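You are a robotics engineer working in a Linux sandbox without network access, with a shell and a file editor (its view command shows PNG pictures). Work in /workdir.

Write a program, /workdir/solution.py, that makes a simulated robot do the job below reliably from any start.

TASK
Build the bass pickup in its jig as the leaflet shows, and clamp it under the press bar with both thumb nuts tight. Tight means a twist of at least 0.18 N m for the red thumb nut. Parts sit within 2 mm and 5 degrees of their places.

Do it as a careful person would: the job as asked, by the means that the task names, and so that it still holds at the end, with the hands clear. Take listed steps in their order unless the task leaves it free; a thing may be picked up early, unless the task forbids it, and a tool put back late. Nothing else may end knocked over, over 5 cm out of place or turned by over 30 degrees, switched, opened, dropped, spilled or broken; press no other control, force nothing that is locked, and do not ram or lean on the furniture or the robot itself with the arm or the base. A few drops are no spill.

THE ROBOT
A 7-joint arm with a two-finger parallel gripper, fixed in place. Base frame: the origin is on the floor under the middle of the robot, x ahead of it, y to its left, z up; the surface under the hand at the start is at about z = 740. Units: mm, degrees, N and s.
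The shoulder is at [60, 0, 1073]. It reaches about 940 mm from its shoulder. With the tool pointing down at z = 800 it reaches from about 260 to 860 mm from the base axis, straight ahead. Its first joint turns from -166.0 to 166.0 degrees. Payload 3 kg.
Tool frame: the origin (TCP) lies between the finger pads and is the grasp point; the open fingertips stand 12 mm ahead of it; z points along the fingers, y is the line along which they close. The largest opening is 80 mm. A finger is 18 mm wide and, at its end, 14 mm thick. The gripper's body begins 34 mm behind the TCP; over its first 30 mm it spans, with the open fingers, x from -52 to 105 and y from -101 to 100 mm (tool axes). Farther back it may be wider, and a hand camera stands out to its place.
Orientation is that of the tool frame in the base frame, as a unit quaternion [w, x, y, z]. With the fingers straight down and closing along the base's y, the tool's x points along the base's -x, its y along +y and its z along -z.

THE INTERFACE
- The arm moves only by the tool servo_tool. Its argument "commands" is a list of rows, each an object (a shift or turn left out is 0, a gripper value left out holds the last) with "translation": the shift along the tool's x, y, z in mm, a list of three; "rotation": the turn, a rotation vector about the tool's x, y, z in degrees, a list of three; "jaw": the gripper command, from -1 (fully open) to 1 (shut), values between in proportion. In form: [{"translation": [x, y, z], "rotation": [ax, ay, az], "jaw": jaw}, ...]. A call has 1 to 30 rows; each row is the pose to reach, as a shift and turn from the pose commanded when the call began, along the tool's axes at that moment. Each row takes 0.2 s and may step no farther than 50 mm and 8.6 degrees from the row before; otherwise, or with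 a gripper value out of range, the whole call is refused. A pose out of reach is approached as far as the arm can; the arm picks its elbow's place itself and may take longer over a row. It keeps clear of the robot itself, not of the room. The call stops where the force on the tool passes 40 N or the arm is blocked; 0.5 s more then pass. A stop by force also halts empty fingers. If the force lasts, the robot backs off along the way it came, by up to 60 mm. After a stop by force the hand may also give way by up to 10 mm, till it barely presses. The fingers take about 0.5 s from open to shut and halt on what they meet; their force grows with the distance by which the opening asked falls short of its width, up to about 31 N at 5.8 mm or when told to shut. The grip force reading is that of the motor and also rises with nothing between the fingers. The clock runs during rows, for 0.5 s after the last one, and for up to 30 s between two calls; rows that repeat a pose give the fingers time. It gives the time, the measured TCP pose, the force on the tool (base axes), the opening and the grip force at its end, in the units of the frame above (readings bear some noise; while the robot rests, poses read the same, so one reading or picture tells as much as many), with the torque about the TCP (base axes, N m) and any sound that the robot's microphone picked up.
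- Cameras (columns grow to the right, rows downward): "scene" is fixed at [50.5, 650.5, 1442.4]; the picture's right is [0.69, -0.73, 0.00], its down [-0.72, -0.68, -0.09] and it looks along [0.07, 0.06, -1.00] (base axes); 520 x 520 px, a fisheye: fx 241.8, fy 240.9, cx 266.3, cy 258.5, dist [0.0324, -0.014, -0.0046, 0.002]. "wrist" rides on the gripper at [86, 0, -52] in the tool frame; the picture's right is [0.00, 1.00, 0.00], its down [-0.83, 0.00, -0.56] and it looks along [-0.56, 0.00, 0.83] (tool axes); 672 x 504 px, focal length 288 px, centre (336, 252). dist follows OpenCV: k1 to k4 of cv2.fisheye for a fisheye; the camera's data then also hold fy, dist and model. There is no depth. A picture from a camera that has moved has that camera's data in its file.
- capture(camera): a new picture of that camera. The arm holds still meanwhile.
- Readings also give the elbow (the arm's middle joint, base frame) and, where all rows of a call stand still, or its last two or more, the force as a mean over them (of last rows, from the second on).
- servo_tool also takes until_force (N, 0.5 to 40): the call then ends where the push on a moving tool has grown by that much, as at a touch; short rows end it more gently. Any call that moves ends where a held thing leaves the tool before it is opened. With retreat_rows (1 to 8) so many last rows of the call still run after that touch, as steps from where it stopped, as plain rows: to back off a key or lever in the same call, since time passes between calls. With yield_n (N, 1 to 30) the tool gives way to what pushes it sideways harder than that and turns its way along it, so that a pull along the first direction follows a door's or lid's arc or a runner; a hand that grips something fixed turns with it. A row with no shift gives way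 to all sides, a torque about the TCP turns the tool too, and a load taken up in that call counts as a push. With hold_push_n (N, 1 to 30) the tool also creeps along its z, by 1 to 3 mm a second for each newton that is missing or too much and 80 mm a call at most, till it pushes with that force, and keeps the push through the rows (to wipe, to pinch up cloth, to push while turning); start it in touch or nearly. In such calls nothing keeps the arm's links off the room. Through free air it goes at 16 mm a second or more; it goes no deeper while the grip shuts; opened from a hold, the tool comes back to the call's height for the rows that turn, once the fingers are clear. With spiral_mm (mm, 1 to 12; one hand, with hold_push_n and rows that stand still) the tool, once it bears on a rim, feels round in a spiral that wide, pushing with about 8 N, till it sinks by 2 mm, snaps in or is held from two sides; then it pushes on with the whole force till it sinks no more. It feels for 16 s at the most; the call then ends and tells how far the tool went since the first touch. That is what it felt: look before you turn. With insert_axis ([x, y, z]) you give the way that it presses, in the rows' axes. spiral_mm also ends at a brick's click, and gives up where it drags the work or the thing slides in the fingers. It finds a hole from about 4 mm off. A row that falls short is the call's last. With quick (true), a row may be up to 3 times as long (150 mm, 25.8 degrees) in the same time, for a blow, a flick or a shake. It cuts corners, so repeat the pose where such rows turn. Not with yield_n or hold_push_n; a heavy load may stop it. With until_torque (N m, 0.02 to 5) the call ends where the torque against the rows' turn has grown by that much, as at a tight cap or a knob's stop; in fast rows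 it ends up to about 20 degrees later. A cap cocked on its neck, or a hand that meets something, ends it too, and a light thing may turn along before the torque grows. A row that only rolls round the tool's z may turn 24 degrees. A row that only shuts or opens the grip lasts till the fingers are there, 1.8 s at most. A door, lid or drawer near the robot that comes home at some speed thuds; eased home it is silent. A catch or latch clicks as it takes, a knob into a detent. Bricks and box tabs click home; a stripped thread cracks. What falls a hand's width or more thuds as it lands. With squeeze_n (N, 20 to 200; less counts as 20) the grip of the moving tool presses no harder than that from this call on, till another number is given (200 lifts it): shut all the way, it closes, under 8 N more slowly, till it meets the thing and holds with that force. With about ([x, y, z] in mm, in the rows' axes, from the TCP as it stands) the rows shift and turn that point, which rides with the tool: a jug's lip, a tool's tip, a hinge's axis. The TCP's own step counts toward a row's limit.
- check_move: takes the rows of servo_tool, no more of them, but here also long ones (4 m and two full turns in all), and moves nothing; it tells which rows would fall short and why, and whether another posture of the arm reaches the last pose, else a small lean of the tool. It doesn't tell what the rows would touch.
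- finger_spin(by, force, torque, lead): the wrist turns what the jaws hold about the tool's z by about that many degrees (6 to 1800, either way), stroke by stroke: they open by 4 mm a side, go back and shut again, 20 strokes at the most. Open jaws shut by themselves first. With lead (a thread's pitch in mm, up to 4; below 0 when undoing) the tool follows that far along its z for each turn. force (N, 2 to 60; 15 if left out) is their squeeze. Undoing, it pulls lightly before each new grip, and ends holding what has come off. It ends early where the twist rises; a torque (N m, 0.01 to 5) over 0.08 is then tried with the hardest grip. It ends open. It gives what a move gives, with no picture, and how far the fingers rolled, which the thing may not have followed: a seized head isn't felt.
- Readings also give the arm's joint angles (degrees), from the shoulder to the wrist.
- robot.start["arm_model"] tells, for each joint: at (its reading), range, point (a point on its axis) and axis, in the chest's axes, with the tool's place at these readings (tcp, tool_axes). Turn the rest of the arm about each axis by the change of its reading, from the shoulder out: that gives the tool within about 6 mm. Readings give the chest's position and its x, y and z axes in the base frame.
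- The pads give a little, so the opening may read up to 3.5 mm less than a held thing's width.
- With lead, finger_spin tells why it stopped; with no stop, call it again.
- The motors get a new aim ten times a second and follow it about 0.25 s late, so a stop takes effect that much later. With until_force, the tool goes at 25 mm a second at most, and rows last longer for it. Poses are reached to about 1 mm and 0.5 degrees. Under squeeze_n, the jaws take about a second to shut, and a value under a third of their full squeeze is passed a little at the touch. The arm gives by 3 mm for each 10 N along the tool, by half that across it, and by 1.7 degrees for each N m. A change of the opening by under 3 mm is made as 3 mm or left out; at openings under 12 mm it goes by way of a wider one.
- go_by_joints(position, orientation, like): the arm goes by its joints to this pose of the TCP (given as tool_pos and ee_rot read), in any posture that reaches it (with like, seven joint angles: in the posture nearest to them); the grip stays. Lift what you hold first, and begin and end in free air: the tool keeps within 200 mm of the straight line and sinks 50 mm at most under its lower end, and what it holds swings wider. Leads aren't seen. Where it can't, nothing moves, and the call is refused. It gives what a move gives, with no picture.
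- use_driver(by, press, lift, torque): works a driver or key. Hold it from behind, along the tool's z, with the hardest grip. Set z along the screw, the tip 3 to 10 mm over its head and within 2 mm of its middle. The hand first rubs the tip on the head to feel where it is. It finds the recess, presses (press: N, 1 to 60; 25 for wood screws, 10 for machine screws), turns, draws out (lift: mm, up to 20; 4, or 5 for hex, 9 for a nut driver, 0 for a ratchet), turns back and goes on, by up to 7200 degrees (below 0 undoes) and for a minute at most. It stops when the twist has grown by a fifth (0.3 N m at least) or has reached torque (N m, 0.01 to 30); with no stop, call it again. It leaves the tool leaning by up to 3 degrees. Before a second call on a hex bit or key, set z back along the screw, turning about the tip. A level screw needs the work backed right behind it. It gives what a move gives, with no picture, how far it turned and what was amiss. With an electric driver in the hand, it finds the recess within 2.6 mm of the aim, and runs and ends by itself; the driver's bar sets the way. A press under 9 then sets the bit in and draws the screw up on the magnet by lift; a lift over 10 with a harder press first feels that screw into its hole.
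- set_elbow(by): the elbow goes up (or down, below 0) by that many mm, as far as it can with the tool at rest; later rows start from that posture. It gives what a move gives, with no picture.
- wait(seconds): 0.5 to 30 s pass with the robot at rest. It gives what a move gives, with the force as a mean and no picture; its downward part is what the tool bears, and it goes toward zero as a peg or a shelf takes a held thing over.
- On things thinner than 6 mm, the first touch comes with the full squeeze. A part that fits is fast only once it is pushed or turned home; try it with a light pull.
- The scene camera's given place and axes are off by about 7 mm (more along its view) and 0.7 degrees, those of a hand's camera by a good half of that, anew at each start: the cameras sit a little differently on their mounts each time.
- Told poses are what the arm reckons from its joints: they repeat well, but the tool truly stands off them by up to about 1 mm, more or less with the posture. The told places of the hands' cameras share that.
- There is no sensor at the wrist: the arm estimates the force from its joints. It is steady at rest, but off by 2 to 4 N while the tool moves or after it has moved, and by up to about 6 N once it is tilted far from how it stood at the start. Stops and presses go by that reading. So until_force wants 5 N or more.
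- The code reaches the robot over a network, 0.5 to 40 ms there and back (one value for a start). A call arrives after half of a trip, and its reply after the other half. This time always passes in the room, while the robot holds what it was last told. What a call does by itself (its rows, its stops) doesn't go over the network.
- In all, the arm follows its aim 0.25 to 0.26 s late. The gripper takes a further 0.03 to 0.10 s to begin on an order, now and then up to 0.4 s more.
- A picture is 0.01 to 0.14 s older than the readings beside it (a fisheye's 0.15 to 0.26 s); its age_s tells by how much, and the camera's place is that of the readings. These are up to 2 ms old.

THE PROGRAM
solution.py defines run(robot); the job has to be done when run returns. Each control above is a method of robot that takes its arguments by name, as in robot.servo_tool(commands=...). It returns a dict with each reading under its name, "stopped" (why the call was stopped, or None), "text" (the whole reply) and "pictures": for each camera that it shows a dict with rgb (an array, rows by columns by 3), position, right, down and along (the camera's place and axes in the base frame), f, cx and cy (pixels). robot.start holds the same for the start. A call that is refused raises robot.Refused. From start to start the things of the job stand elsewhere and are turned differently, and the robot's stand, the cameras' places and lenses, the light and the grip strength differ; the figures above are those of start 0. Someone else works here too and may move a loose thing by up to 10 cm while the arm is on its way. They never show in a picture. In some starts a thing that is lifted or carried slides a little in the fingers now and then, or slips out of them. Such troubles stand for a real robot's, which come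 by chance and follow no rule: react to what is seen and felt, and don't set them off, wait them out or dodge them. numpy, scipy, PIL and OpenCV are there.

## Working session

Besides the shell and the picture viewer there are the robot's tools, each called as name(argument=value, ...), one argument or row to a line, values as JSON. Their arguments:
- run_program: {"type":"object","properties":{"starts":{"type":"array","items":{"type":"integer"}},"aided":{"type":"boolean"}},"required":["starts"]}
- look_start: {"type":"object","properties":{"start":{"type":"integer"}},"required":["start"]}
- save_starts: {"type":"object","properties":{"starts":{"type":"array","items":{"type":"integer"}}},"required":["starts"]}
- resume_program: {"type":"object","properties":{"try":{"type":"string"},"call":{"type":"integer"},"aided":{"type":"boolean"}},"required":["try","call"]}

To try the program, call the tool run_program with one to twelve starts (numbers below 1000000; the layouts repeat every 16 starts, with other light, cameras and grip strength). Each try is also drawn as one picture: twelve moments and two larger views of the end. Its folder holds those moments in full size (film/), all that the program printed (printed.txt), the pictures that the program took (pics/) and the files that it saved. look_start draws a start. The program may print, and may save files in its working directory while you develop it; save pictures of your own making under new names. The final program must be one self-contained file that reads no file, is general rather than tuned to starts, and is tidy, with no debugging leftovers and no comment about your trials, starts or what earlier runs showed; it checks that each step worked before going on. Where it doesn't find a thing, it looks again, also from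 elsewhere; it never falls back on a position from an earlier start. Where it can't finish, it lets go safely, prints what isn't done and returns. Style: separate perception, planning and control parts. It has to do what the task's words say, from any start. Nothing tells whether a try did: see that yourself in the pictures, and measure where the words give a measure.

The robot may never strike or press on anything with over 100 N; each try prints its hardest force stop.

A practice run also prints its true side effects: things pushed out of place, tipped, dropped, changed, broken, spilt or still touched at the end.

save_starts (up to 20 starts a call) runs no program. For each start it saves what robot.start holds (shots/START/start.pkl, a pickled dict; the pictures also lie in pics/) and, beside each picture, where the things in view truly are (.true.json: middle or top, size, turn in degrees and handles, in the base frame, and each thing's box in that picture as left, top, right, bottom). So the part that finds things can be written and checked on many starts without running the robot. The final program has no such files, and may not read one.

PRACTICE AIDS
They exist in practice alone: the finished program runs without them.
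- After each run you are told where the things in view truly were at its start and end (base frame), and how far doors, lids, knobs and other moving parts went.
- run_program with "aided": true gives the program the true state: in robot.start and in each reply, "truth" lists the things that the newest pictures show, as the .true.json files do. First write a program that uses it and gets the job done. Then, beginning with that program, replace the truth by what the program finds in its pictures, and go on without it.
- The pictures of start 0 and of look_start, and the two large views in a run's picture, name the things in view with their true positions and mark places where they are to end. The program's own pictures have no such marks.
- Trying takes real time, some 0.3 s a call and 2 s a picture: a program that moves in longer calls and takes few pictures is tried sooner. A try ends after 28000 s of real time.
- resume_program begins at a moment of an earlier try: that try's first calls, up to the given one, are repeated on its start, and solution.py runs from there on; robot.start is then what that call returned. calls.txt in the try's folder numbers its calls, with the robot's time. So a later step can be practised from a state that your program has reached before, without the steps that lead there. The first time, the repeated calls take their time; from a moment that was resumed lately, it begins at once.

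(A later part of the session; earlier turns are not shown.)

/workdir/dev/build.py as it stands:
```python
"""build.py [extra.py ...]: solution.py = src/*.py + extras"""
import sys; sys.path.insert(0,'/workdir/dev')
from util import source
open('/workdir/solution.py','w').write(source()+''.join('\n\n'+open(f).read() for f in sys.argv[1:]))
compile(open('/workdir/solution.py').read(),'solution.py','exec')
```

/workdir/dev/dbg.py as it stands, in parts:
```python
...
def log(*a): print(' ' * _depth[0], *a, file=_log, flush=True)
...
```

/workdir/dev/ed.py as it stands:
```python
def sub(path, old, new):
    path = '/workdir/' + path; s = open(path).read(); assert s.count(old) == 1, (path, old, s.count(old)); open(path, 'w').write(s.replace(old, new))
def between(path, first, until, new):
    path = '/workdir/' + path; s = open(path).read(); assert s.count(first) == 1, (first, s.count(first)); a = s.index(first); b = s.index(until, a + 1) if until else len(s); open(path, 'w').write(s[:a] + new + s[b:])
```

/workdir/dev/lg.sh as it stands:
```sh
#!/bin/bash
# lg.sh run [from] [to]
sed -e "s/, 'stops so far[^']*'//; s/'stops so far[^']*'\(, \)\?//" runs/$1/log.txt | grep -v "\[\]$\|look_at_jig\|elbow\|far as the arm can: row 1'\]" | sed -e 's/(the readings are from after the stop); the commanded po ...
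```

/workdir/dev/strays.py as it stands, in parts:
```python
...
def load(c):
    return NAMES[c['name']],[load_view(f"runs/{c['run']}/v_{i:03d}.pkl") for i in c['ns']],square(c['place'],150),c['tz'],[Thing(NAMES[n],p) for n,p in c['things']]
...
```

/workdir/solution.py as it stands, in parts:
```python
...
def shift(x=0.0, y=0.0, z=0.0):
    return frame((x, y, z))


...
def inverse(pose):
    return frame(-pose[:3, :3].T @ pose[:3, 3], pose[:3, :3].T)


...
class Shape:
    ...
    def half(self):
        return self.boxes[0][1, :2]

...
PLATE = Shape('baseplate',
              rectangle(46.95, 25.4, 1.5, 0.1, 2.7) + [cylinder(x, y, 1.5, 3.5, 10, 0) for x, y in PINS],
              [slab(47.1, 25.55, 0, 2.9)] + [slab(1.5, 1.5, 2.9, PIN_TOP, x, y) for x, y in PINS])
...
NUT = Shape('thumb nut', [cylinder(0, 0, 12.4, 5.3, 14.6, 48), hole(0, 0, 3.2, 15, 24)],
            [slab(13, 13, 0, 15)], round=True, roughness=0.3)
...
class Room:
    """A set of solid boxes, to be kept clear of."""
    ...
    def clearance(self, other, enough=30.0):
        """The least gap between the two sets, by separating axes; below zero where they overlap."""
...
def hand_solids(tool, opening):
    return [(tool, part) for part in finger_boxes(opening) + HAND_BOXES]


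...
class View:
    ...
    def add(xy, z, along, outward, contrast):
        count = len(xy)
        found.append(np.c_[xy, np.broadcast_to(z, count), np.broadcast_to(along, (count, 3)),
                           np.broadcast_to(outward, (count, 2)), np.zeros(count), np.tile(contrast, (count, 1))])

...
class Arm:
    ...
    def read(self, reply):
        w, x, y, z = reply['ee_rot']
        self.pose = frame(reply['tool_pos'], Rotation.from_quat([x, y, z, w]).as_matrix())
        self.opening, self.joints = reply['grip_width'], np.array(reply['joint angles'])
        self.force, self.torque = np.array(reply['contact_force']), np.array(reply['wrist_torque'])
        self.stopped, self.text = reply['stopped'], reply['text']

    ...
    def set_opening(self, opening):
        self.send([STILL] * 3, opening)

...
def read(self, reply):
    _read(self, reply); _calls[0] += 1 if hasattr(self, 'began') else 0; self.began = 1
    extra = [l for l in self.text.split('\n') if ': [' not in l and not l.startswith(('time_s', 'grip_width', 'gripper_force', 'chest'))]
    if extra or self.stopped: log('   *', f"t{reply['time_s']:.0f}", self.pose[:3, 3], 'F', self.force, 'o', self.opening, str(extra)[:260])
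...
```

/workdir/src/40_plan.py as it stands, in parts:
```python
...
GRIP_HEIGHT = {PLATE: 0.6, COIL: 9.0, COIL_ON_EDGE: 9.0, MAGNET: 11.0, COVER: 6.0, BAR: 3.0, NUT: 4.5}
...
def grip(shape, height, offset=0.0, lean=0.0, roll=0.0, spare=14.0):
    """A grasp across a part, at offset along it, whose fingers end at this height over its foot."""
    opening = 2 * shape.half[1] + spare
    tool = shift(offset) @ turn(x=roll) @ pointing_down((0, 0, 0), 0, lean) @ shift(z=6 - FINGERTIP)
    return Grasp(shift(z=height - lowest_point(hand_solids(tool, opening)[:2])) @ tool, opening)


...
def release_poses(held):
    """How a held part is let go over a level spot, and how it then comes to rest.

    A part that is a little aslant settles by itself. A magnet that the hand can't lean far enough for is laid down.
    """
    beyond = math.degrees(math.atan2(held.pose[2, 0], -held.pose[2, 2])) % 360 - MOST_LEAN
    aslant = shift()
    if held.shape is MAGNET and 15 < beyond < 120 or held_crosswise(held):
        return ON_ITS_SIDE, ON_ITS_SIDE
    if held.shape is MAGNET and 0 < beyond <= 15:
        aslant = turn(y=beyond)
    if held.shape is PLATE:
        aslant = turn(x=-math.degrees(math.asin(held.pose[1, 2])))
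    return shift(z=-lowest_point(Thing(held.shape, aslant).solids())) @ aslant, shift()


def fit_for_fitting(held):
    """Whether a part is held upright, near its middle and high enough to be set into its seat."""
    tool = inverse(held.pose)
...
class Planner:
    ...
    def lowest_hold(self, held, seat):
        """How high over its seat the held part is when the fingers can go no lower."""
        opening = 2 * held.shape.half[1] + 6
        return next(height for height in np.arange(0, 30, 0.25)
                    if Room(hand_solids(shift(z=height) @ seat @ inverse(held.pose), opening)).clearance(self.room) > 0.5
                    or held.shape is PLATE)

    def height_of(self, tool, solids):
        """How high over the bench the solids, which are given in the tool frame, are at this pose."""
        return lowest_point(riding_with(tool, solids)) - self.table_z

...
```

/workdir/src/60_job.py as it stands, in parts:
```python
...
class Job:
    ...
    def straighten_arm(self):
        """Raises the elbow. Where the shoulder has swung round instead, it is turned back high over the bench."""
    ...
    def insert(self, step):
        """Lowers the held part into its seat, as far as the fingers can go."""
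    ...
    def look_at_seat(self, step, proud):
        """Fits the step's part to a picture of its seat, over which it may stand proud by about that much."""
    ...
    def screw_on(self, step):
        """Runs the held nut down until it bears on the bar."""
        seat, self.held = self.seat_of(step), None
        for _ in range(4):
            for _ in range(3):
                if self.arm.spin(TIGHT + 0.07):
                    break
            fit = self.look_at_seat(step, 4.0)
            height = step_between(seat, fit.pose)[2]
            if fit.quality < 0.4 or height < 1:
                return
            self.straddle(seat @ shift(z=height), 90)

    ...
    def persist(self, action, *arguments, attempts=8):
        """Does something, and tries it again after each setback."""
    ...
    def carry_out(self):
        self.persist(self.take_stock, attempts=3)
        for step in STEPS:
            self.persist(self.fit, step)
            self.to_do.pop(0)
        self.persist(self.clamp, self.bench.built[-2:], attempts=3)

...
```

run_program(
  starts=[123,134,135,136,137,138,139,140,141,142,143,144],
)

```text
start 123: the program ran to its end; ended at 908 s after 454 calls; force stops 0; side effects: none; picture: runs/029_start123/film.png
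truly, at the start (base frame, mm): brass baseplate middle [763.0, 479.0, 746.0], turned -60.0 degrees; wound coil middle [733.0, 246.0, 747.0], turned -36.0 degrees; wound coil middle [615.0, 504.0, 747.0], turned 87.0 degrees; rod magnet middle [814.0, -208.0, 749.0], turned 163.0 degrees; rod magnet middle [680.0, -185.0, 749.0], turned -65.0 degrees; rod magnet middle [541.0, -16.0, 749.0], turned 38.0 degrees; rod magnet middle [615.0, -125.0, 749.0], turned 64.0 degrees; rod magnet middle [747.0, 0.0, 749.0], turned -67.0 degrees; rod magnet middle [697.0, 109.0, 749.0], turned 111.0 degrees; rod magnet middle [466.0, -102.0, 749.0], turned 98.0 degrees; rod magnet middle [733.0, 124.0, 749.0], turned 37.0 degrees; pickup cover shell middle [525.0, 229.0, 748.0], turned 124.0 degrees; press bar middle [701.0, 5.0, 746.0], turned -92.0 degrees; red thumb nut middle [442.0, 175.0, 747.0], turned 8.0 degrees; red thumb nut middle [426.0, -24.0, 747.0], turned 143.0 degrees
truly, at the end (base frame, mm): brass baseplate middle [645.0, 200.0, 762.0], turned -90.0 degrees; pickup cover shell middle [646.0, 200.0, 767.0], turned 90.0 degrees; press bar middle [645.0, 200.0, 784.0], turned -90.0 degrees; red thumb nut middle [645.0, 268.0, 798.0], turned -15.0 degrees; red thumb nut middle [645.0, 132.0, 798.0], turned 153.0 degrees; pickup leaflet middle [895.0, 140.0, 873.0], turned -89.0 degrees; plate rest middle [585.0, 400.0, 745.0], turned -90.0 degrees; magnet holder middle [610.0, -25.0, 748.0], turned -90.0 degrees
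Trying again: a move fell short (stopped in row 4: the held thing left the tool; the commanded pose is now the measured one).
A thumb nut is tight at about 0.29 N m.
A thumb nut is tight at about 0.53 N m.
The pickup is built and clamped.
real time 1065 s, 454 calls, 120 pictures

start 134: the program ran to its end; ended at 925 s after 463 calls; force stops 0; side effects: none; picture: runs/029_start134/film.png
truly, at the start (base frame, mm): brass baseplate middle [509.0, 302.0, 746.0], turned -169.0 degrees; wound coil middle [553.0, 393.0, 747.0], turned 143.0 degrees; wound coil middle [798.0, 406.0, 747.0], turned 68.0 degrees; rod magnet middle [660.0, -9.0, 749.0], turned 86.0 degrees; rod magnet middle [730.0, -86.0, 749.0], turned 83.0 degrees; rod magnet middle [787.0, 200.0, 749.0], turned -29.0 degrees; rod magnet middle [797.0, 106.0, 749.0], turned -124.0 degrees; rod magnet middle [614.0, 289.0, 749.0], turned -129.0 degrees; rod magnet middle [793.0, 274.0, 749.0], turned 168.0 degrees; rod magnet middle [794.0, 332.0, 749.0], turned 164.0 degrees; rod magnet middle [598.0, 85.0, 749.0], turned 124.0 degrees; pickup cover shell middle [594.0, 673.0, 748.0], turned -72.0 degrees; press bar middle [530.0, 115.0, 746.0], turned -62.0 degrees; red thumb nut middle [753.0, -34.0, 747.0], turned -11.0 degrees; red thumb nut middle [788.0, 50.0, 747.0], turned 70.0 degrees; magnet holder middle [660.0, 125.0, 748.0], turned -90.0 degrees
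truly, at the end (base frame, mm): brass baseplate middle [695.0, 350.0, 762.0], turned 90.0 degrees; pickup cover shell middle [695.0, 350.0, 767.0], turned -90.0 degrees; press bar middle [695.0, 351.0, 784.0], turned -90.0 degrees; red thumb nut middle [695.0, 282.0, 798.0], turned -102.0 degrees; red thumb nut middle [695.0, 418.0, 798.0], turned 59.0 degrees; pickup leaflet middle [956.0, 303.0, 873.0], turned -96.0 degrees; plate rest middle [635.0, 550.0, 745.0], turned -90.0 degrees; magnet holder middle [660.0, 125.0, 748.0], turned -90.0 degrees
Trying again: a move fell short (stopped in row 8: the held thing left the tool; the commanded pose is now the measured one).
Trying again: a move fell short (stopped in row 7: the held thing left the tool; the commanded pose is now the measured one).
A thumb nut is tight at about 0.34 N m.
A thumb nut is tight at about 0.38 N m.
The pickup is built and clamped.
real time 1105 s, 463 calls, 127 pictures

start 135: the program ran to its end; ended at 893 s after 434 calls; force stops 0; side effects: none; picture: runs/029_start135/film.png
truly, at the start (base frame, mm): brass baseplate middle [71.0, 747.0, 746.0], turned 139.0 degrees; wound coil middle [547.0, 649.0, 747.0], turned 94.0 degrees; wound coil middle [351.0, 507.0, 747.0], turned 88.0 degrees; rod magnet middle [629.0, 592.0, 749.0], turned -20.0 degrees; rod magnet middle [492.0, 389.0, 749.0], turned 176.0 degrees; rod magnet middle [651.0, 328.0, 749.0], turned -164.0 degrees; rod magnet middle [619.0, 632.0, 749.0], turned 24.0 degrees; rod magnet middle [429.0, 429.0, 749.0], turned -168.0 degrees; rod magnet middle [467.0, 404.0, 749.0], turned 64.0 degrees; rod magnet middle [650.0, 271.0, 749.0], turned 158.0 degrees; pickup cover shell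 middle [199.0, 657.0, 748.0], turned 122.0 degrees; press bar middle [718.0, 490.0, 746.0], turned -50.0 degrees; red thumb nut middle [541.0, 296.0, 747.0], turned -13.0 degrees; red thumb nut middle [748.0, 333.0, 747.0], turned 89.0 degrees; magnet holder middle [590.0, 414.0, 748.0], turned -45.0 degrees
truly, at the end (base frame, mm): brass baseplate middle [457.0, 597.0, 762.0], turned 135.0 degrees; pickup cover shell middle [456.0, 597.0, 767.0], turned 135.0 degrees; press bar middle [456.0, 598.0, 784.0], turned -45.0 degrees; red thumb nut middle [408.0, 646.0, 798.0], turned -50.0 degrees; red thumb nut middle [504.0, 549.0, 798.0], turned 108.0 degrees; pickup leaflet middle [642.0, 796.0, 873.0], turned -47.0 degrees; plate rest middle [272.0, 696.0, 745.0], turned -45.0 degrees; magnet holder middle [590.0, 414.0, 748.0], turned -45.0 degrees
A thumb nut is tight at about 0.37 N m.
A thumb nut is tight at about 0.28 N m.
The pickup is built and clamped.
real time 995 s, 434 calls, 117 pictures

start 136: the program ran to its end; ended at 1069 s after 595 calls; force stops 0; side effects: none; picture: runs/029_start136/film.png
truly, at the start (base frame, mm): brass baseplate middle [492.0, 285.0, 746.0], turned 14.0 degrees; wound coil middle [745.0, 399.0, 747.0], turned 98.0 degrees; wound coil middle [512.0, 464.0, 747.0], turned 152.0 degrees; rod magnet middle [526.0, 135.0, 749.0], turned 28.0 degrees; rod magnet middle [723.0, 251.0, 749.0], turned 98.0 degrees; rod magnet middle [517.0, -50.0, 749.0], turned 178.0 degrees; rod magnet middle [678.0, -35.0, 749.0], turned 158.0 degrees; rod magnet middle [603.0, -17.0, 749.0], turned -65.0 degrees; rod magnet middle [498.0, 370.0, 749.0], turned -165.0 degrees; rod magnet middle [511.0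, 19.0, 749.0], turned 109.0 degrees; pickup cover shell middle [466.0, 564.0, 748.0], turned 31.0 degrees; press bar middle [790.0, -79.0, 746.0], turned 87.0 degrees; red thumb nut middle [584.0, 235.0, 747.0], turned 124.0 degrees; red thumb nut middle [475.0, 113.0, 747.0], turned -9.0 degrees; plate rest middle [585.0, 550.0, 745.0], turned -90.0 degrees
truly, at the end (base frame, mm): brass baseplate middle [645.0, 350.0, 762.0], turned 90.0 degrees; pickup cover shell middle [646.0, 350.0, 767.0], turned -90.0 degrees; press bar middle [646.0, 351.0, 784.0], turned 90.0 degrees; red thumb nut middle [645.0, 418.0, 798.0], turned 126.0 degrees; red thumb nut middle [645.0, 282.0, 798.0], turned -35.0 degrees; pickup leaflet middle [898.0, 417.0, 873.0], turned -85.0 degrees; plate rest middle [585.0, 550.0, 745.0], turned -90.0 degrees; magnet holder middle [610.0, 125.0, 748.0], turned -90.0 degrees
Trying again: a move fell short (out of reach).
A thumb nut is tight at about 0.27 N m.
A thumb nut is tight at about 0.38 N m.
The pickup is built and clamped.
real time 1307 s, 595 calls, 111 pictures

start 137: the program ran to its end; ended at 884 s after 424 calls; force stops 0; side effects: none; picture: runs/029_start137/film.png
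truly, at the start (base frame, mm): brass baseplate middle [598.0, 457.0, 753.0], turned -125.0 degrees; wound coil middle [750.0, 540.0, 747.0], turned 88.0 degrees; wound coil middle [452.0, 469.0, 747.0], turned -24.0 degrees; rod magnet middle [579.0, -39.0, 749.0], turned -50.0 degrees; rod magnet middle [469.0, 61.0, 749.0], turned 159.0 degrees; rod magnet middle [717.0, 209.0, 749.0], turned 142.0 degrees; rod magnet middle [514.0, 10.0, 749.0], turned 155.0 degrees; rod magnet middle [510.0, 168.0, 749.0], turned -159.0 degrees; rod magnet middle [742.0, 360.0, 749.0], turned 81.0 degrees; rod magnet middle [734.0, 63.0, 749.0], turned 131.0 degrees; rod magnet middle [550.0, 292.0, 749.0], turned -175.0 degrees; pickup cover shell middle [639.0, 633.0, 748.0], turned -49.0 degrees; press bar middle [789.0, -5.0, 746.0], turned 167.0 degrees; red thumb nut middle [518.0, 236.0, 747.0], turned -84.0 degrees; red thumb nut middle [709.0, -91.0, 747.0], turned -141.0 degrees; magnet holder middle [610.0, 75.0, 748.0], turned -90.0 degrees
truly, at the end (base frame, mm): brass baseplate middle [645.0, 300.0, 762.0], turned -90.0 degrees; pickup cover shell middle [645.0, 300.0, 767.0], turned -90.0 degrees; press bar middle [645.0, 301.0, 784.0], turned -90.0 degrees; red thumb nut middle [645.0, 368.0, 798.0], turned -162.0 degrees; red thumb nut middle [645.0, 232.0, 798.0], turned -140.0 degrees; pickup leaflet middle [902.0, 362.0, 873.0], turned -95.0 degrees; magnet holder middle [610.0, 75.0, 748.0], turned -90.0 degrees; plate rest middle [584.0, 518.0, 745.0], turned -88.0 degrees
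A thumb nut is tight at about 0.34 N m.
A thumb nut is tight at about 0.37 N m.
The pickup is built and clamped.
real time 1034 s, 424 calls, 114 pictures

start 138: the program ran to its end; ended at 979 s after 521 calls; force stops 0; side effects: none; picture: runs/029_start138/film.png
truly, at the start (base frame, mm): brass baseplate middle [714.0, 425.0, 746.0], turned -30.0 degrees; wound coil middle [697.0, 304.0, 747.0], turned -174.0 degrees; wound coil middle [732.0, 233.0, 747.0], turned -38.0 degrees; rod magnet middle [741.0, -103.0, 749.0], turned 27.0 degrees; rod magnet middle [633.0, -244.0, 749.0], turned 23.0 degrees; rod magnet middle [559.0, 138.0, 749.0], turned -42.0 degrees; rod magnet middle [674.0, -44.0, 749.0], turned 55.0 degrees; rod magnet middle [830.0, -164.0, 749.0], turned 77.0 degrees; rod magnet middle [472.0, 178.0, 749.0], turned -48.0 degrees; rod magnet middle [544.0, 24.0, 749.0], turned 139.0 degrees; rod magnet middle [406.0, -103.0, 749.0], turned 67.0 degrees; pickup cover shell middle [570.0, 434.0, 748.0], turned -143.0 degrees; press bar middle [810.0, -241.0, 746.0], turned -9.0 degrees; red thumb nut middle [446.0, -282.0, 747.0], turned 177.0 degrees; red thumb nut middle [750.0, 10.0, 747.0], turned -13.0 degrees; plate rest middle [585.0, 300.0, 745.0], turned -90.0 degrees
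truly, at the end (base frame, mm): brass baseplate middle [645.0, 100.0, 762.0], turned -90.0 degrees; pickup cover shell middle [645.0, 100.0, 767.0], turned -90.0 degrees; press bar middle [645.0, 100.0, 784.0], turned 90.0 degrees; red thumb nut middle [645.0, 32.0, 798.0], turned -144.0 degrees; red thumb nut middle [645.0, 168.0, 798.0], turned 36.0 degrees; pickup leaflet middle [887.0, 84.0, 873.0], turned -91.0 degrees; plate rest middle [585.0, 300.0, 745.0], turned -90.0 degrees; magnet holder middle [610.0, -125.0, 748.0], turned -90.0 degrees
Trying again: the coil is no longer where it was.
A thumb nut is tight at about 0.28 N m.
A thumb nut is tight at about 0.28 N m.
The pickup is built and clamped.
real time 1178 s, 521 calls, 114 pictures

start 139: the program ran to its end; ended at 868 s after 383 calls; force stops 0; side effects: none; picture: runs/029_start139/film.png
truly, at the start (base frame, mm): brass baseplate middle [763.0, 479.0, 746.0], turned -60.0 degrees; wound coil middle [733.0, 246.0, 747.0], turned -36.0 degrees; wound coil middle [615.0, 504.0, 747.0], turned 87.0 degrees; rod magnet middle [814.0, -208.0, 749.0], turned 163.0 degrees; rod magnet middle [680.0, -186.0, 749.0], turned -65.0 degrees; rod magnet middle [541.0, -16.0, 749.0], turned 38.0 degrees; rod magnet middle [615.0, -125.0, 749.0], turned 64.0 degrees; rod magnet middle [747.0, 0.0, 749.0], turned -67.0 degrees; rod magnet middle [697.0, 109.0, 749.0], turned 111.0 degrees; rod magnet middle [466.0, -102.0, 749.0], turned 98.0 degrees; rod magnet middle [733.0, 124.0, 749.0], turned 37.0 degrees; pickup cover shell middle [525.0, 229.0, 748.0], turned 124.0 degrees; press bar middle [701.0, 5.0, 746.0], turned -92.0 degrees; red thumb nut middle [442.0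, 174.0, 747.0], turned 8.0 degrees; red thumb nut middle [426.0, -24.0, 747.0], turned 143.0 degrees; plate rest middle [585.0, 400.0, 745.0], turned -90.0 degrees
truly, at the end (base frame, mm): brass baseplate middle [645.0, 200.0, 762.0], turned -90.0 degrees; pickup cover shell middle [645.0, 200.0, 767.0], turned 90.0 degrees; press bar middle [645.0, 200.0, 784.0], turned -90.0 degrees; red thumb nut middle [645.0, 268.0, 798.0], turned -11.0 degrees; red thumb nut middle [645.0, 132.0, 798.0], turned 144.0 degrees; pickup leaflet middle [895.0, 140.0, 873.0], turned -89.0 degrees; plate rest middle [585.0, 400.0, 745.0], turned -90.0 degrees; magnet holder middle [610.0, -25.0, 748.0], turned -90.0 degrees
A thumb nut is tight at about 0.39 N m.
A thumb nut is tight at about 0.33 N m.
The pickup is built and clamped.
real time 990 s, 383 calls, 107 pictures

start 140: the program ran to its end; ended at 1112 s after 607 calls; force stops 0; side effects: none; picture: runs/029_start140/film.png
truly, at the start (base frame, mm): brass baseplate middle [570.0, 385.0, 754.0], turned -180.0 degrees; wound coil middle [550.0, 217.0, 747.0], turned -75.0 degrees; wound coil middle [747.0, 521.0, 747.0], turned 47.0 degrees; rod magnet middle [723.0, 248.0, 749.0], turned -52.0 degrees; rod magnet middle [563.0, 285.0, 749.0], turned -78.0 degrees; rod magnet middle [689.0, 78.0, 749.0], turned -162.0 degrees; rod magnet middle [698.0, -172.0, 749.0], turned -172.0 degrees; rod magnet middle [733.0, 294.0, 749.0], turned 33.0 degrees; rod magnet middle [673.0, -116.0, 749.0], turned -20.0 degrees; rod magnet middle [765.0, 273.0, 749.0], turned 32.0 degrees; rod magnet middle [420.0, -43.0, 749.0], turned -28.0 degrees; pickup cover shell middle [502.0, 592.0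, 748.0], turned 41.0 degrees; press bar middle [747.0, 91.0, 746.0], turned -93.0 degrees; red thumb nut middle [530.0, 136.0, 747.0], turned -40.0 degrees; red thumb nut middle [455.0, 142.0, 747.0], turned 117.0 degrees; plate rest middle [597.0, 431.0, 745.0], turned -96.0 degrees
truly, at the end (base frame, mm): brass baseplate middle [645.0, 200.0, 762.0], turned -90.0 degrees; pickup cover shell middle [645.0, 200.0, 767.0], turned 90.0 degrees; press bar middle [645.0, 200.0, 784.0], turned -90.0 degrees; red thumb nut middle [645.0, 268.0, 798.0], turned -26.0 degrees; red thumb nut middle [645.0, 132.0, 798.0], turned 83.0 degrees; pickup leaflet middle [887.0, 243.0, 873.0], turned -90.0 degrees; magnet holder middle [610.0, -25.0, 748.0], turned -90.0 degrees; plate rest middle [597.0, 431.0, 745.0], turned -96.0 degrees
Trying again: a move fell short (stopped in row 5: the held thing left the tool; the commanded pose is now the measured one).
Trying again: a move fell short (stopped in row 3: the held thing left the tool; the commanded pose is now the measured one).
A thumb nut is tight at about 0.38 N m.
A thumb nut is tight at about 0.30 N m.
The pickup is built and clamped.
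real time 1329 s, 607 calls, 129 pictures

start 141: the program ran to its end; ended at 980 s after 463 calls; force stops 0; side effects: none; picture: runs/029_start141/film.png
truly, at the start (base frame, mm): brass baseplate middle [411.0, 568.0, 746.0], turned 79.0 degrees; wound coil middle [718.0, 408.0, 747.0], turned -89.0 degrees; wound coil middle [514.0, 429.0, 747.0], turned 172.0 degrees; rod magnet middle [442.0, 148.0, 749.0], turned -145.0 degrees; rod magnet middle [539.0, 296.0, 749.0], turned -176.0 degrees; rod magnet middle [445.0, 212.0, 749.0], turned -53.0 degrees; rod magnet middle [499.0, 114.0, 749.0], turned -109.0 degrees; rod magnet middle [754.0, 176.0, 749.0], turned 121.0 degrees; rod magnet middle [515.0, 164.0, 749.0], turned 169.0 degrees; rod magnet middle [643.0, -42.0, 749.0], turned 3.0 degrees; pickup cover shell middle [677.0, 556.0, 748.0], turned -157.0 degrees; press bar middle [700.0, 179.0, 746.0], turned -83.0 degrees; red thumb nut middle [708.0, 312.0, 747.0], turned -179.0 degrees; red thumb nut middle [676.0, 35.0, 747.0], turned -58.0 degrees
truly, at the end (base frame, mm): brass baseplate middle [645.0, 400.0, 762.0], turned 90.0 degrees; pickup cover shell middle [645.0, 400.0, 767.0], turned 90.0 degrees; press bar middle [645.0, 401.0, 784.0], turned -90.0 degrees; red thumb nut middle [645.0, 468.0, 798.0], turned 94.0 degrees; red thumb nut middle [645.0, 332.0, 798.0], turned -77.0 degrees; plate rest middle [585.0, 600.0, 745.0], turned -90.0 degrees; pickup leaflet middle [894.0, 273.0, 873.0], turned -84.0 degrees; magnet holder middle [610.0, 175.0, 748.0], turned -90.0 degrees
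A thumb nut is tight at about 0.46 N m.
A thumb nut is tight at about 0.32 N m.
The pickup is built and clamped.
real time 1183 s, 463 calls, 117 pictures

start 142: the program ran to its end; ended at 958 s after 519 calls; force stops 0; side effects: none; picture: runs/029_start142/film.png
truly, at the start (base frame, mm): brass baseplate middle [266.0, 463.0, 752.0], turned -117.0 degrees; wound coil middle [393.0, 680.0, 747.0], turned -38.0 degrees; wound coil middle [410.0, 447.0, 747.0], turned 27.0 degrees; rod magnet middle [499.0, 647.0, 749.0], turned 105.0 degrees; rod magnet middle [421.0, 531.0, 749.0], turned 173.0 degrees; rod magnet middle [724.0, 373.0, 749.0], turned -51.0 degrees; rod magnet middle [729.0, 266.0, 749.0], turned -24.0 degrees; rod magnet middle [759.0, 422.0, 749.0], turned 173.0 degrees; rod magnet middle [561.0, 622.0, 749.0], turned -168.0 degrees; rod magnet middle [797.0, 313.0, 749.0], turned 131.0 degrees; rod magnet middle [444.0, 415.0, 749.0], turned 78.0 degrees; pickup cover shell middle [277.0, 771.0, 748.0], turned 114.0 degrees; press bar middle [577.0, 271.0, 746.0], turned -27.0 degrees; red thumb nut middle [520.0, 399.0, 747.0], turned -38.0 degrees; red thumb nut middle [856.0, 389.0, 747.0], turned -5.0 degrees; plate rest middle [264.0, 530.0, 745.0], turned -13.0 degrees
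truly, at the end (base frame, mm): brass baseplate middle [527.0, 527.0, 762.0], turned -45.0 degrees; pickup cover shell middle [527.0, 527.0, 767.0], turned 135.0 degrees; press bar middle [528.0, 527.0, 784.0], turned -45.0 degrees; red thumb nut middle [479.0, 575.0, 798.0], turned -11.0 degrees; red thumb nut middle [575.0, 479.0, 798.0], turned 125.0 degrees; pickup leaflet middle [700.0, 722.0, 873.0], turned -50.0 degrees; magnet holder middle [661.0, 343.0, 748.0], turned -45.0 degrees; plate rest middle [264.0, 530.0, 745.0], turned -13.0 degrees
A thumb nut is tight at about 0.32 N m.
A thumb nut is tight at about 0.27 N m.
The pickup is built and clamped.
real time 1155 s, 519 calls, 119 pictures

start 143: the program ran to its end; ended at 1245 s after 713 calls; force stops 0; side effects: none; picture: runs/029_start143/film.png
truly, at the start (base frame, mm): brass baseplate middle [500.0, 81.0, 746.0], turned -37.0 degrees; wound coil middle [491.0, 240.0, 747.0], turned 93.0 degrees; wound coil middle [678.0, 426.0, 747.0], turned -67.0 degrees; rod magnet middle [715.0, 276.0, 749.0], turned -130.0 degrees; rod magnet middle [722.0, -194.0, 749.0], turned -17.0 degrees; rod magnet middle [637.0, -144.0, 749.0], turned -160.0 degrees; rod magnet middle [552.0, -230.0, 749.0], turned 125.0 degrees; rod magnet middle [733.0, -114.0, 749.0], turned 21.0 degrees; rod magnet middle [797.0, 255.0, 749.0], turned -14.0 degrees; rod magnet middle [708.0, 32.0, 749.0], turned -129.0 degrees; pickup cover shell middle [470.0, 484.0, 748.0], turned -147.0 degrees; press bar middle [832.0, -116.0, 746.0], turned -93.0 degrees; red thumb nut middle [708.0, 87.0, 747.0], turned 46.0 degrees; red thumb nut middle [756.0, -74.0, 747.0], turned 41.0 degrees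; magnet holder middle [610.0, -25.0, 748.0], turned -90.0 degrees
truly, at the end (base frame, mm): brass baseplate middle [645.0, 200.0, 762.0], turned -90.0 degrees; pickup cover shell middle [645.0, 200.0, 767.0], turned -90.0 degrees; press bar middle [645.0, 200.0, 784.0], turned -90.0 degrees; red thumb nut middle [645.0, 268.0, 798.0], turned -17.0 degrees; red thumb nut middle [645.0, 132.0, 798.0], turned 55.0 degrees; pickup leaflet middle [922.0, 212.0, 873.0], turned -88.0 degrees; plate rest middle [585.0, 400.0, 745.0], turned -90.0 degrees; magnet holder middle [610.0, -25.0, 748.0], turned -90.0 degrees
Trying again: a move fell short (stopped in row 18: the held thing left the tool; the commanded pose is now the measured one).
A thumb nut is tight at about 0.22 N m.
A thumb nut is tight at about 0.30 N m.
The pickup is built and clamped.
real time 1575 s, 713 calls, 118 pictures

start 144: the program ran to its end; ended at 1039 s after 562 calls; force stops 0; side effects: none; picture: runs/029_start144/film.png
truly, at the start (base frame, mm): brass baseplate middle [623.0, 626.0, 746.0], turned 129.0 degrees; wound coil middle [548.0, 232.0, 747.0], turned 30.0 degrees; wound coil middle [669.0, 477.0, 747.0], turned -31.0 degrees; rod magnet middle [777.0, 56.0, 749.0], turned 62.0 degrees; rod magnet middle [468.0, 49.0, 749.0], turned 139.0 degrees; rod magnet middle [545.0, 158.0, 749.0], turned -25.0 degrees; rod magnet middle [894.0, 78.0, 749.0], turned 47.0 degrees; rod magnet middle [479.0, 166.0, 749.0], turned 120.0 degrees; rod magnet middle [464.0, 19.0, 749.0], turned 17.0 degrees; rod magnet middle [607.0, -25.0, 749.0], turned -66.0 degrees; rod magnet middle [706.0, 381.0, 749.0], turned 14.0 degrees; pickup cover shell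 middle [534.0, 375.0, 748.0], turned -92.0 degrees; press bar middle [700.0, 100.0, 746.0], turned -93.0 degrees; red thumb nut middle [654.0, -45.0, 747.0], turned -86.0 degrees; red thumb nut middle [462.0, -58.0, 747.0], turned -138.0 degrees; magnet holder middle [610.0, 75.0, 748.0], turned -90.0 degrees
truly, at the end (base frame, mm): brass baseplate middle [645.0, 300.0, 762.0], turned 90.0 degrees; pickup cover shell middle [645.0, 300.0, 767.0], turned -90.0 degrees; press bar middle [645.0, 299.0, 784.0], turned -90.0 degrees; red thumb nut middle [645.0, 368.0, 798.0], turned -80.0 degrees; red thumb nut middle [645.0, 232.0, 798.0], turned -127.0 degrees; pickup leaflet middle [878.0, 351.0, 873.0], turned -90.0 degrees; plate rest middle [585.0, 500.0, 745.0], turned -90.0 degrees; magnet holder middle [610.0, 75.0, 748.0], turned -90.0 degrees
A thumb nut is tight at about 0.33 N m.
A thumb nut is tight at about 0.28 N m.
The pickup is built and clamped.
real time 1295 s, 562 calls, 110 pictures
```

```bash
cd /workdir; W=230 dev/lg.sh 029_start136 | grep -B14 -A12 "out of reach)" | cut -c1-260; grep "elbow" runs/029_start136/log.txt | tail -4
```

```text
screw_on(thumb nut) #324
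spin(0.25) #324
* t670 [644.8 282.  810.9] F [ 1.4 -0.7  2.6] o 38.8 ['fingers rolled: 1090.0', 'strokes: 7'] -> False
spin(0.25) #325
* t730 [644.8 281.7 808.2] F [ 0.9 -0.5 -0.3] o 38.8 ['fingers rolled: 900.0', 'strokes: 6'] -> False
spin(0.25) #326
* t773 [643.8 280.4 809. ] F [ 1.4 -0.2 -0.3] o 25.1 ['fingers rolled: 240.0', 'strokes: 7', 'stopped: the arm has no room for the strokes'] -> True
* t774 [643.4 279.8 827.8] F [ 0.3 -1.3  0.7] o 80.2 ['out of reach, approached as far as the arm can: row 2 (row 2: joint 7 at its end (1 is at the shoulder); short by 1.0 mm and 7.0 degrees)']
fit look_at_seat v105 thumb nut q0.84 s1.00 [-0.2 -0.2  0.2  0.  -0.   0. ]
seen_in_place(thumb nut) #329
* t775 [643.4 279.9 827.9] F [ 0.3 -1.3  0.8] o 80.2 ['out of reach, approached as far as the arm can: row 1 (row 1: joint 7 at its end (1 is at the shoulder); short by 1.0 mm and 7.0 degrees)']
fit look_at_seat v106 thumb nut q0.83 s1.00 [-0.2 -0.2  0.3  0.  -0.  -0. ] -> [645.1 281.6 790.7]
tighten(thumb nut@[644.8 417.7 789.9]/y90/t0) #331
* t776 [643.3 281.9 827.9] F [ 0.1 -1.  -1.4] o 39.9 ['out of reach, approached as far as the arm can: row 1 (row 1: joint 7 at its end (1 is at the shoulder); short by 32.0 mm and 2.0 degrees)']
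!! Setback('a move fell short (out of reach)')
recover() #332
look_around([643.3 281.9 827.9]) #337 -> [2]
tighten(thumb nut@[644.8 417.7 789.9]/y90/t0) #345
lower(15.0, 2.0) #346 -> -0.30
lower(15.0, 2.0) #405 -> 0.20
lower(15.0, 2.0) #464 -> -0.10 -> 0.27
tighten(thumb nut@[645.1 281.6 790.7]/y90/t0) #509
lower(15.0, 2.0) #511 -> 1.1
lower(15.0, 2.0) #570 -> 0.20 -> 0.38
withdraw() #592
  elbow [ 68.6  34.   30.3  88.5 -18.3  62.6  10.1] [79.5 31.3 16.2 88.9 -9.3 61.1  5.1] [ 0.2 -0.4 -0.3]
  elbow [  57.3   39.7   43.5   86.5  -32.9   53.6 -157.5] [  72.3   33.5   23.1   87.6  -16.2   49.6 -166.1] [-0.  -0.5 -0.5]
  elbow [ 47.2  52.2 -34.1  77.9  49.4  77.5  39.9] [ 34.4  47.4 -14.9  79.3  34.9  71.   45.7] [0.2 0.  0.3]
  elbow [ 85.8  87.4 -86.8  99.4  88.6  86.4 118.8] [ 85.8  87.4 -86.8  99.3  88.6  86.4 118.8] [-0.   0.1  0.1]
```

```bash
cd /workdir; grep -l "no room" runs/*/log.txt; W=200 dev/lg.sh 029_start136 | grep -A32 "^insert(thumb" | grep "spin\|rolled\|insert\|screw" | cut -c1-200; for r in 022_start104 024_start120; do echo $r; W=200 dev/lg.sh $r | grep "rolled"; done; cat runs/02[2479]*/log.txt | grep -o "strokes: [0-9]*'.*" | sed 's/strokes: [0-9]*//' | cut -c1-90 | sort | uniq -c; python3 - <<'EOF'
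import pickle,glob
s=pickle.load(open(glob.glob('shots/*/start.pkl')[0],'rb')); print([j['range'] for j in s['arm_model']['joints']] if 'joints' in s['arm_model'] else s['arm_model'].keys())
EOF
```

```text
runs/029_start136/log.txt
insert(thumb nut) #297
screw_on(thumb nut) #301
spin(0.25) #301
* t493 [644.7 418.1 810.3] F [-0.1 -0.2 -0.1] o 39.9 ['fingers rolled: 1080.0', 'strokes: 7'] -> False
spin(0.25) #302
* t563 [644.8 417.7 807. ] F [ 0.4 -0.5 -1.6] o 38.8 ['fingers rolled: 1070.0', 'strokes: 7'] -> False
spin(0.25) #303
* t585 [644.4 417.4 806.8] F [-0.2 -0.6  0. ] o 38.8 ['fingers rolled: 46.0', 'strokes: 2', 'twist'] -> True
insert(thumb nut) #318
screw_on(thumb nut) #324
spin(0.25) #324
* t670 [644.8 282.  810.9] F [ 1.4 -0.7  2.6] o 38.8 ['fingers rolled: 1090.0', 'strokes: 7'] -> False
spin(0.25) #325
* t730 [644.8 281.7 808.2] F [ 0.9 -0.5 -0.3] o 38.8 ['fingers rolled: 900.0', 'strokes: 6'] -> False
spin(0.25) #326
* t773 [643.8 280.4 809. ] F [ 1.4 -0.2 -0.3] o 25.1 ['fingers rolled: 240.0', 'strokes: 7', 'stopped: the arm has no room for the strokes'] -> True
022_start104
* t531 [644.9 418.1 810. ] F [-0.5  0.9 -0.3] o 39.7 ['fingers rolled: 1070.0', 'strokes: 7'] -> False
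* t590 [644.7 418.  807.4] F [ 0.4  0.4 -1.8] o 38.9 ['fingers rolled: 900.0', 'strokes: 6'] -> False
* t622 [645.1 418.9 806.7] F [-0.6  0.6 -1.1] o 38.9 ['fingers rolled: 185.0', 'strokes: 4', 'twist'] -> True
* t704 [644.8 282.  811.1] F [-0.5  0.4 -1.3] o 38.9 ['fingers rolled: 1090.0', 'strokes: 7'] -> False
* t764 [644.9 282.1 808.7] F [-0.9  0.5  0.1] o 38.9 ['fingers rolled: 900.0', 'strokes: 6'] -> False
* t788 [644.6 282.  808.5] F [ 0.6  0.  -1.2] o 38.9 ['fingers rolled: 135.0', 'strokes: 3', 'twist'] -> True
024_start120
* t546 [644.7 417.2 810.2] F [-0.8 -0.5 -0.2] o 39.9 ['fingers rolled: 1080.0', 'strokes: 7'] -> False
* t606 [644.4 417.9 807.9] F [-0.5 -1.   0.5] o 38.9 ['fingers rolled: 890.0', 'strokes: 6'] -> False
* t638 [644.8 418.  807.7] F [ 0.2 -0.1 -0.8] o 38.9 ['fingers rolled: 184.0', 'strokes: 4', 'twist'] -> True
* t722 [645.1 281.7 810.1] F [-0.1 -1.6  0.6] o 38.9 ['fingers rolled: 1090.0', 'strokes: 7'] -> False
* t781 [644.8 281.9 809.7] F [-0.7 -0.8 -1.1] o 38.9 ['fingers rolled: 900.0', 'strokes: 6'] -> False
* t836 [643.8 282.  810.2] F [ 0.3 -0.7  1. ] o 38.9 ['fingers rolled: 250.0', 'strokes: 7', 'twist'] -> True
      1 ', 'stopped: the arm has no room for the strokes']
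     89 ', 'stopped: the twist at the wrist rose to the torque asked for']
    159 ']
dict_keys(['at', 'range', 'point', 'axis', 'slides', 'tcp', 'tool_axes'])
```

```bash
cd /workdir; python3 - <<'EOF'
import glob,re,collections
C=collections.Counter(); runs=0; seen=set()
for f in sorted(glob.glob('runs/0*/log.txt')):
    b=int(f[5:8])
    if b not in (15,18,19,22,24,27,29): continue
    runs+=1; cur=None; k=0; out=[]
    for l in open(f):
        r=re.match(r'\s*take\(([a-z ]+)',l)
        if r: cur=r.group(1); k+=1
        if '!!' in l and ('left the tool' in l or 'not seen in the fingers' in l or 'slid too far' in l): C[cur]+=1; out.append(f'{cur[:5]}#{k}')
    if out: print(f[5:-8],*out)
print(runs,C)
EOF
```

```text
015_start30 basep#1
018_start39 magne#7
018_start44 coil#2 magne#13
019_start64 basep#1 magne#8 magne#11
019_start65 magne#11
019_start92 coil#9 magne#16 magne#20 magne#22
022_start102 thumb#17
022_start106 coil#2
024_start118 basep#1 magne#7 magne#16
024_start120 coil#2
027_start123 basep#1
027_start124 basep#3 magne#18
027_start128 basep#1 press#16 thumb#18
029_start123 cover#12
029_start134 thumb#18 thumb#19
029_start140 basep#1 basep#3
029_start143 magne#11
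84 Counter({'magnet': 12, 'baseplate': 8, 'coil': 4, 'thumb nut': 4, 'press bar': 1, 'cover': 1})
```

```bash
cd /workdir; for r in 022_start102 027_start128 029_start134; do echo == $r; grep -n "take(thumb\|left the tool')\|left the tool;.*)')\|^ *update.*thumb\|STRAY thumb\|fit refit.*thumb\|fit look_at_seat.*thumb" runs/$r/log.txt | sed 's/(stopped in.*//' | cut -c1-190 | tail -22; done; grep -h -B1 "!! Setback('a move fell short (stopped" runs/022_start102/log.txt runs/027_start128/log.txt runs/029_start134/log.txt | grep "\* t" | cut -c1-60
```

```text
== 022_start102
18:  update [1, 17] new: ['magnet holder@[660.4 125.8 740.4]/y90/t0', 'cover@[593.9 672.9 740.4]/y107/t0', 'press bar@[531.1 115.6 740.1]/y118/t0', 'baseplate@[508.8 302.3 740.7]/y12/t0', 'p
362:  take(thumb nut@[788.   50.8 740.3]/y-0/t0, G[-0.  -0.  16.5] y75 t0 o40) #346
363:   fit refit v102 thumb nut q0.78 s1.00 [ 0.9 -0.3  0.   0.   0.  -0. ]
366:   fit refit v103 thumb nut q0.75 s1.00 [-0.5 -0.  -0.  -0.  -0.  -0. ]
371:   !! Setback('a move fell short 
374:   update [105, 108] new: ['thumb nut@[783.  151.2 740. ]/y0/t0'] gone: []
377:  take(thumb nut@[783.  151.2 740. ]/y0/t0, G[-0.  -0.  16.5] y30 t0 o40) #366
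378:   fit refit v109 thumb nut q0.73 s1.00 [-0.3  0.2  0.   0.  -0.  -0. ]
381:   fit refit v110 thumb nut q0.74 s1.00 [ 0.   0.2  0.  -0.  -0.  -0. ]
402:   fit look_at_seat v113 thumb nut q0.86 s1.00 [ 0.  -0.   0.1 -0.   0.   0. ]
405:   fit look_at_seat v114 thumb nut q0.86 s1.00 [ 0.  -0.   0.2 -0.   0.   0. ]
408:  take(thumb nut@[753.6 -33.  740.1]/y0/t0, G[-0.  -0.  16.5] y60 t0 o40) #384
409:   fit refit v115 thumb nut q0.83 s1.00 [-0.5 -0.5  0.   0.  -0.  -0. ]
412:   fit refit v116 thumb nut q0.75 s1.00 [ 0.2  0.1  0.1  0.  -0.  -0. ]
434:   fit look_at_seat v119 thumb nut q0.74 s1.00 [-0.  -0.2  0.1  0.   0.  -0. ]
437:   fit look_at_seat v120 thumb nut q0.73 s1.00 [-0.1 -0.2 -0.1  0.  -0.  -0. ]
== 027_start128
10:  update [1, 17] new: ['magnet holder@[609.9  75.2 739.9]/y90/t0', 'cover@[533.9 374.8 739.7]/y88/t0', 'press bar@[700.3  99.8 739.7]/y88/t0', 'baseplate@[623.9 625.3 739.9]/y129/t0', 'pl
37:   !! Setback('a move fell short 
330:   !! Setback('a move fell short 
362:  take(thumb nut@[653.4 -45.3 740. ]/y-0/t0, G[-0.  -0.  16.5] y60 t0 o40) #352
363:   fit refit v114 thumb nut q0.81 s1.00 [ 0.2 -0.5  0.   0.  -0.  -0. ]
366:   fit refit v115 thumb nut q0.79 s1.00 [-0.1 -0.2  0.   0.  -0.  -0. ]
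371:   !! Setback('a move fell short 
376:   update [117, 120] new: ['thumb nut@[661.3 -17.5 739.8]/y0/t0'] gone: []
379:  take(thumb nut@[661.3 -17.5 739.8]/y0/t0, G[-0.  -0.  16.5] y90 t0 o40) #372
380:   fit refit v121 thumb nut q0.81 s1.00 [ 0.1  0.1  0.1  0.   0.  -0. ]
383:   fit refit v122 thumb nut q0.76 s1.00 [ 0.   0.7  0.1  0.   0.  -0. ]
402:   fit look_at_seat v125 thumb nut q0.82 s1.00 [-0.   0.  -0.4 -0.  -0.  -0. ]
405:   fit look_at_seat v126 thumb nut q0.79 s1.00 [-0.1  0.  -0.1 -0.  -0.  -0. ]
408:  take(thumb nut@[461.7 -58.3 739.7]/y0/t0, G[-0.  -0.  16.5] y60 t0 o40) #392
409:   fit refit v127 thumb nut q0.82 s1.00 [ 0.3 -0.4  0.   0.  -0.  -0. ]
412:   fit refit v128 thumb nut q0.75 s1.00 [ 0.   0.3  0.1 -0.  -0.  -0. ]
434:   fit look_at_seat v131 thumb nut q0.72 s1.00 [-0.1 -0.1 -0.   0.  -0.  -0. ]
437:   fit look_at_seat v132 thumb nut q0.76 s1.00 [-0.1 -0.2 -0.1  0.  -0.  -0. ]
== 029_start134
8:  update [1, 17] new: ['magnet holder@[660.6 125.6 740.2]/y90/t0', 'cover@[593.5 673.1 740. ]/y108/t0', 'press bar@[530.9 115.1 739.7]/y118/t0', 'baseplate@[509.4 302.8 740. ]/y12/t0', 'pl
320:  take(thumb nut@[788.5  50.8 739.8]/y0/t0, G[-0.  -0.  16.5] y75 t0 o40) #323
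321:   fit refit v100 thumb nut q0.82 s1.00 [-0.4  0.1  0.1  0.   0.  -0. ]
324:   fit refit v101 thumb nut q0.77 s1.00 [ 0.3 -0.6  0.   0.  -0.  -0. ]
345:   fit look_at_seat v104 thumb nut q0.83 s1.00 [-0.   0.1 -0.  -0.   0.  -0. ]
348:   fit look_at_seat v105 thumb nut q0.82 s1.00 [-0.   0.1  0.  -0.   0.  -0. ]
351:  take(thumb nut@[753.5 -33.1 739.8]/y0/t0, G[-0.  -0.  16.5] y60 t0 o40) #346
352:   fit refit v106 thumb nut q0.82 s1.00 [-0.3 -0.3  0.1  0.  -0.  -0. ]
355:   fit refit v107 thumb nut q0.79 s1.00 [ 0.  -0.2  0.1  0.  -0.  -0. ]
360:   !! Setback('a move fell short 
363:   update [109, 112] new: ['thumb nut@[750.7  90.8 739.7]/y-0/t0'] gone: []
368:  take(thumb nut@[750.7  90.8 739.7]/y-0/t0, G[-0.  -0.  16.5] y90 t0 o40) #366
369:   fit refit v113 thumb nut q0.82 s1.00 [ 0.1 -0.4  0.   0.  -0.  -0. ]
372:   fit refit v114 thumb nut q0.78 s1.00 [-0.2  0.4  0.  -0.  -0.  -0. ]
377:   !! Setback('a move fell short 
380:   update [116, 119] new: ['thumb nut@[725.7 201.1 739.8]/y0/t0'] gone: []
383:  take(thumb nut@[725.7 201.1 739.8]/y0/t0, G[ 0.  -0.  16.5] y150 t0 o40) #384
384:   fit refit v120 thumb nut q0.79 s1.00 [-0.2  0.2  0.   0.   0.  -0. ]
387:   fit refit v121 thumb nut q0.69 s1.00 [-0.2  0.  -0.  -0.  -0.   0. ]
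420:   fit look_at_seat v125 thumb nut q0.77 s1.00 [-0.1 -0.1  0.   0.   0.  -0. ]
423:   fit look_at_seat v126 thumb nut q0.75 s1.00 [-0.1 -0.1 -0.2  0.   0.  -0. ]
      * t494 [777.3 188.2 811.5] F [ 0.6 -1.9 -0.8] o 0.0 ['
      * t160 [637.2 366.  827.4] F [-1.5 -1.4 -0.2] o 0.0 ['
      * t488 [699.9  99.6 783.5] F [-0.4  0.5  1. ] o 0.0 ['
      * t542 [670.1  17.1 786.4] F [ 2.1 -2.9  0.6] o 0.0 ['
      * t640 [742.6 130.  785.6] F [-1.8 -0.9  1.8] o 0.0 ['
      * t669 [720.6 220.4 806.7] F [-0.1  0.3  0.1] o 0.0 ['
```

```bash
cd /workdir; python3 - <<'EOF'
import sys; sys.path.insert(0,'/workdir/dev')
from ed import *
sub('src/60_job.py', '''                    break
            fit = self.look_at_seat(step, 4.0)
''', '''                    break
            self.arm.set_opening(grip(NUT, GRIP_HEIGHT[NUT]).opening)
            self.straighten_arm()
            fit = self.look_at_seat(step, 4.0)
''')
sub('src/60_job.py', '''self.persist(self.clamp, self.bench.built[-2:], attempts=3)''', '''self.persist(self.clamp, self.bench.built[-2:], attempts=4)''')
between('src/40_plan.py', '''        opening = 2 * held.shape.half[1] + 6
''', '''    def height_of''', '''        if held.shape is PLATE:
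            return 0.0
        opening, tool = 2 * held.shape.half[1] + 6, seat @ inverse(held.pose)
        return next((height for height in np.arange(0, 30, 0.25)
                     if Room(hand_solids(shift(z=height) @ tool, opening)).clearance(self.room) > 0.5), math.inf)

''')
EOF
python3 dev/build.py; awk 'length>120{print FILENAME": "FNR": "length}' src/*.py | wc -l;  awk 'length>130{print FILENAME":"FNR": "$0}' src/*.py; python3 - <<'EOF'
import ast,re,collections
s=open('/workdir/solution.py').read(); t=ast.parse(s)
words=collections.Counter(re.findall(r'[A-Za-z_][A-Za-z_0-9]*',re.sub(r'""".*?"""|#[^\n]*','',s,flags=re.S)))
names=set()
for n in ast.walk(t):
    if isinstance(n,(ast.FunctionDef,ast.ClassDef)): names.add(n.name)
    if isinstance(n,ast.Name) and isinstance(n.ctx,ast.Store): names.add(n.id)
    if isinstance(n,ast.Attribute) and isinstance(n.ctx,ast.Store): names.add(n.attr)
    if isinstance(n,ast.arg): names.add(n.arg)
    if isinstance(n,ast.alias): names.add(n.asname or n.name)
print([n for n in names if words[n]<2])
for f in ast.walk(t):
    if isinstance(f,ast.FunctionDef):
        st={n.id for n in ast.walk(f) if isinstance(n,ast.Name) and isinstance(n.ctx,ast.Store)}|{a.arg for a in f.args.args}
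        ld={n.id for n in ast.walk(f) if isinstance(n,ast.Name) and isinstance(n.ctx,ast.Load)}
        u=st-ld-{'_','self'}
        if u: print(f.name,u)
EOF
```

```text
41
src/20_find.py:34:         total[first[1]:last[1], first[0]:last[0]] += np.dstack([sx * signed, sy * signed, (xx - yy) * doubled, 2 * xy * doubled, weight])
src/25_things.py:167:             if self.missing(thing.shape) and (thing.shape not in PARTS or has_room(thing, self.things()) and self.refit(thing, views, 1.0)):
src/40_plan.py:57:             and max(lowest_point([finger]) for finger in hand_solids(grasp.tool, 2 * shape.half[1])[:2]) < max(shape.height - 4, 1)]
src/40_plan.py:154:         return gap if gap > 0 and -105 < to_polar(tool)[5] < 195 and all(arm_joints(pose) is not None for pose in column) else -1.0
src/40_plan.py:178:             return self.best_grasp(thing, fallen_grips((0,)), least) or self.best_grasp(thing, fallen_grips(range(15, 170, 5)), least)
src/50_arm.py:120:         self.read(self.call('go_by_joints', position=pose[:3, 3].tolist(), orientation=[w, x, y, z], like=arm_joints(pose).tolist()))
src/60_job.py:305:             flat = fit_pose(shape, self.drift @ seat, [view], (0.3, 0.3, 0, 0, 0, 0 if shape.round else 0.3), solids, search=False)
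['run']
```

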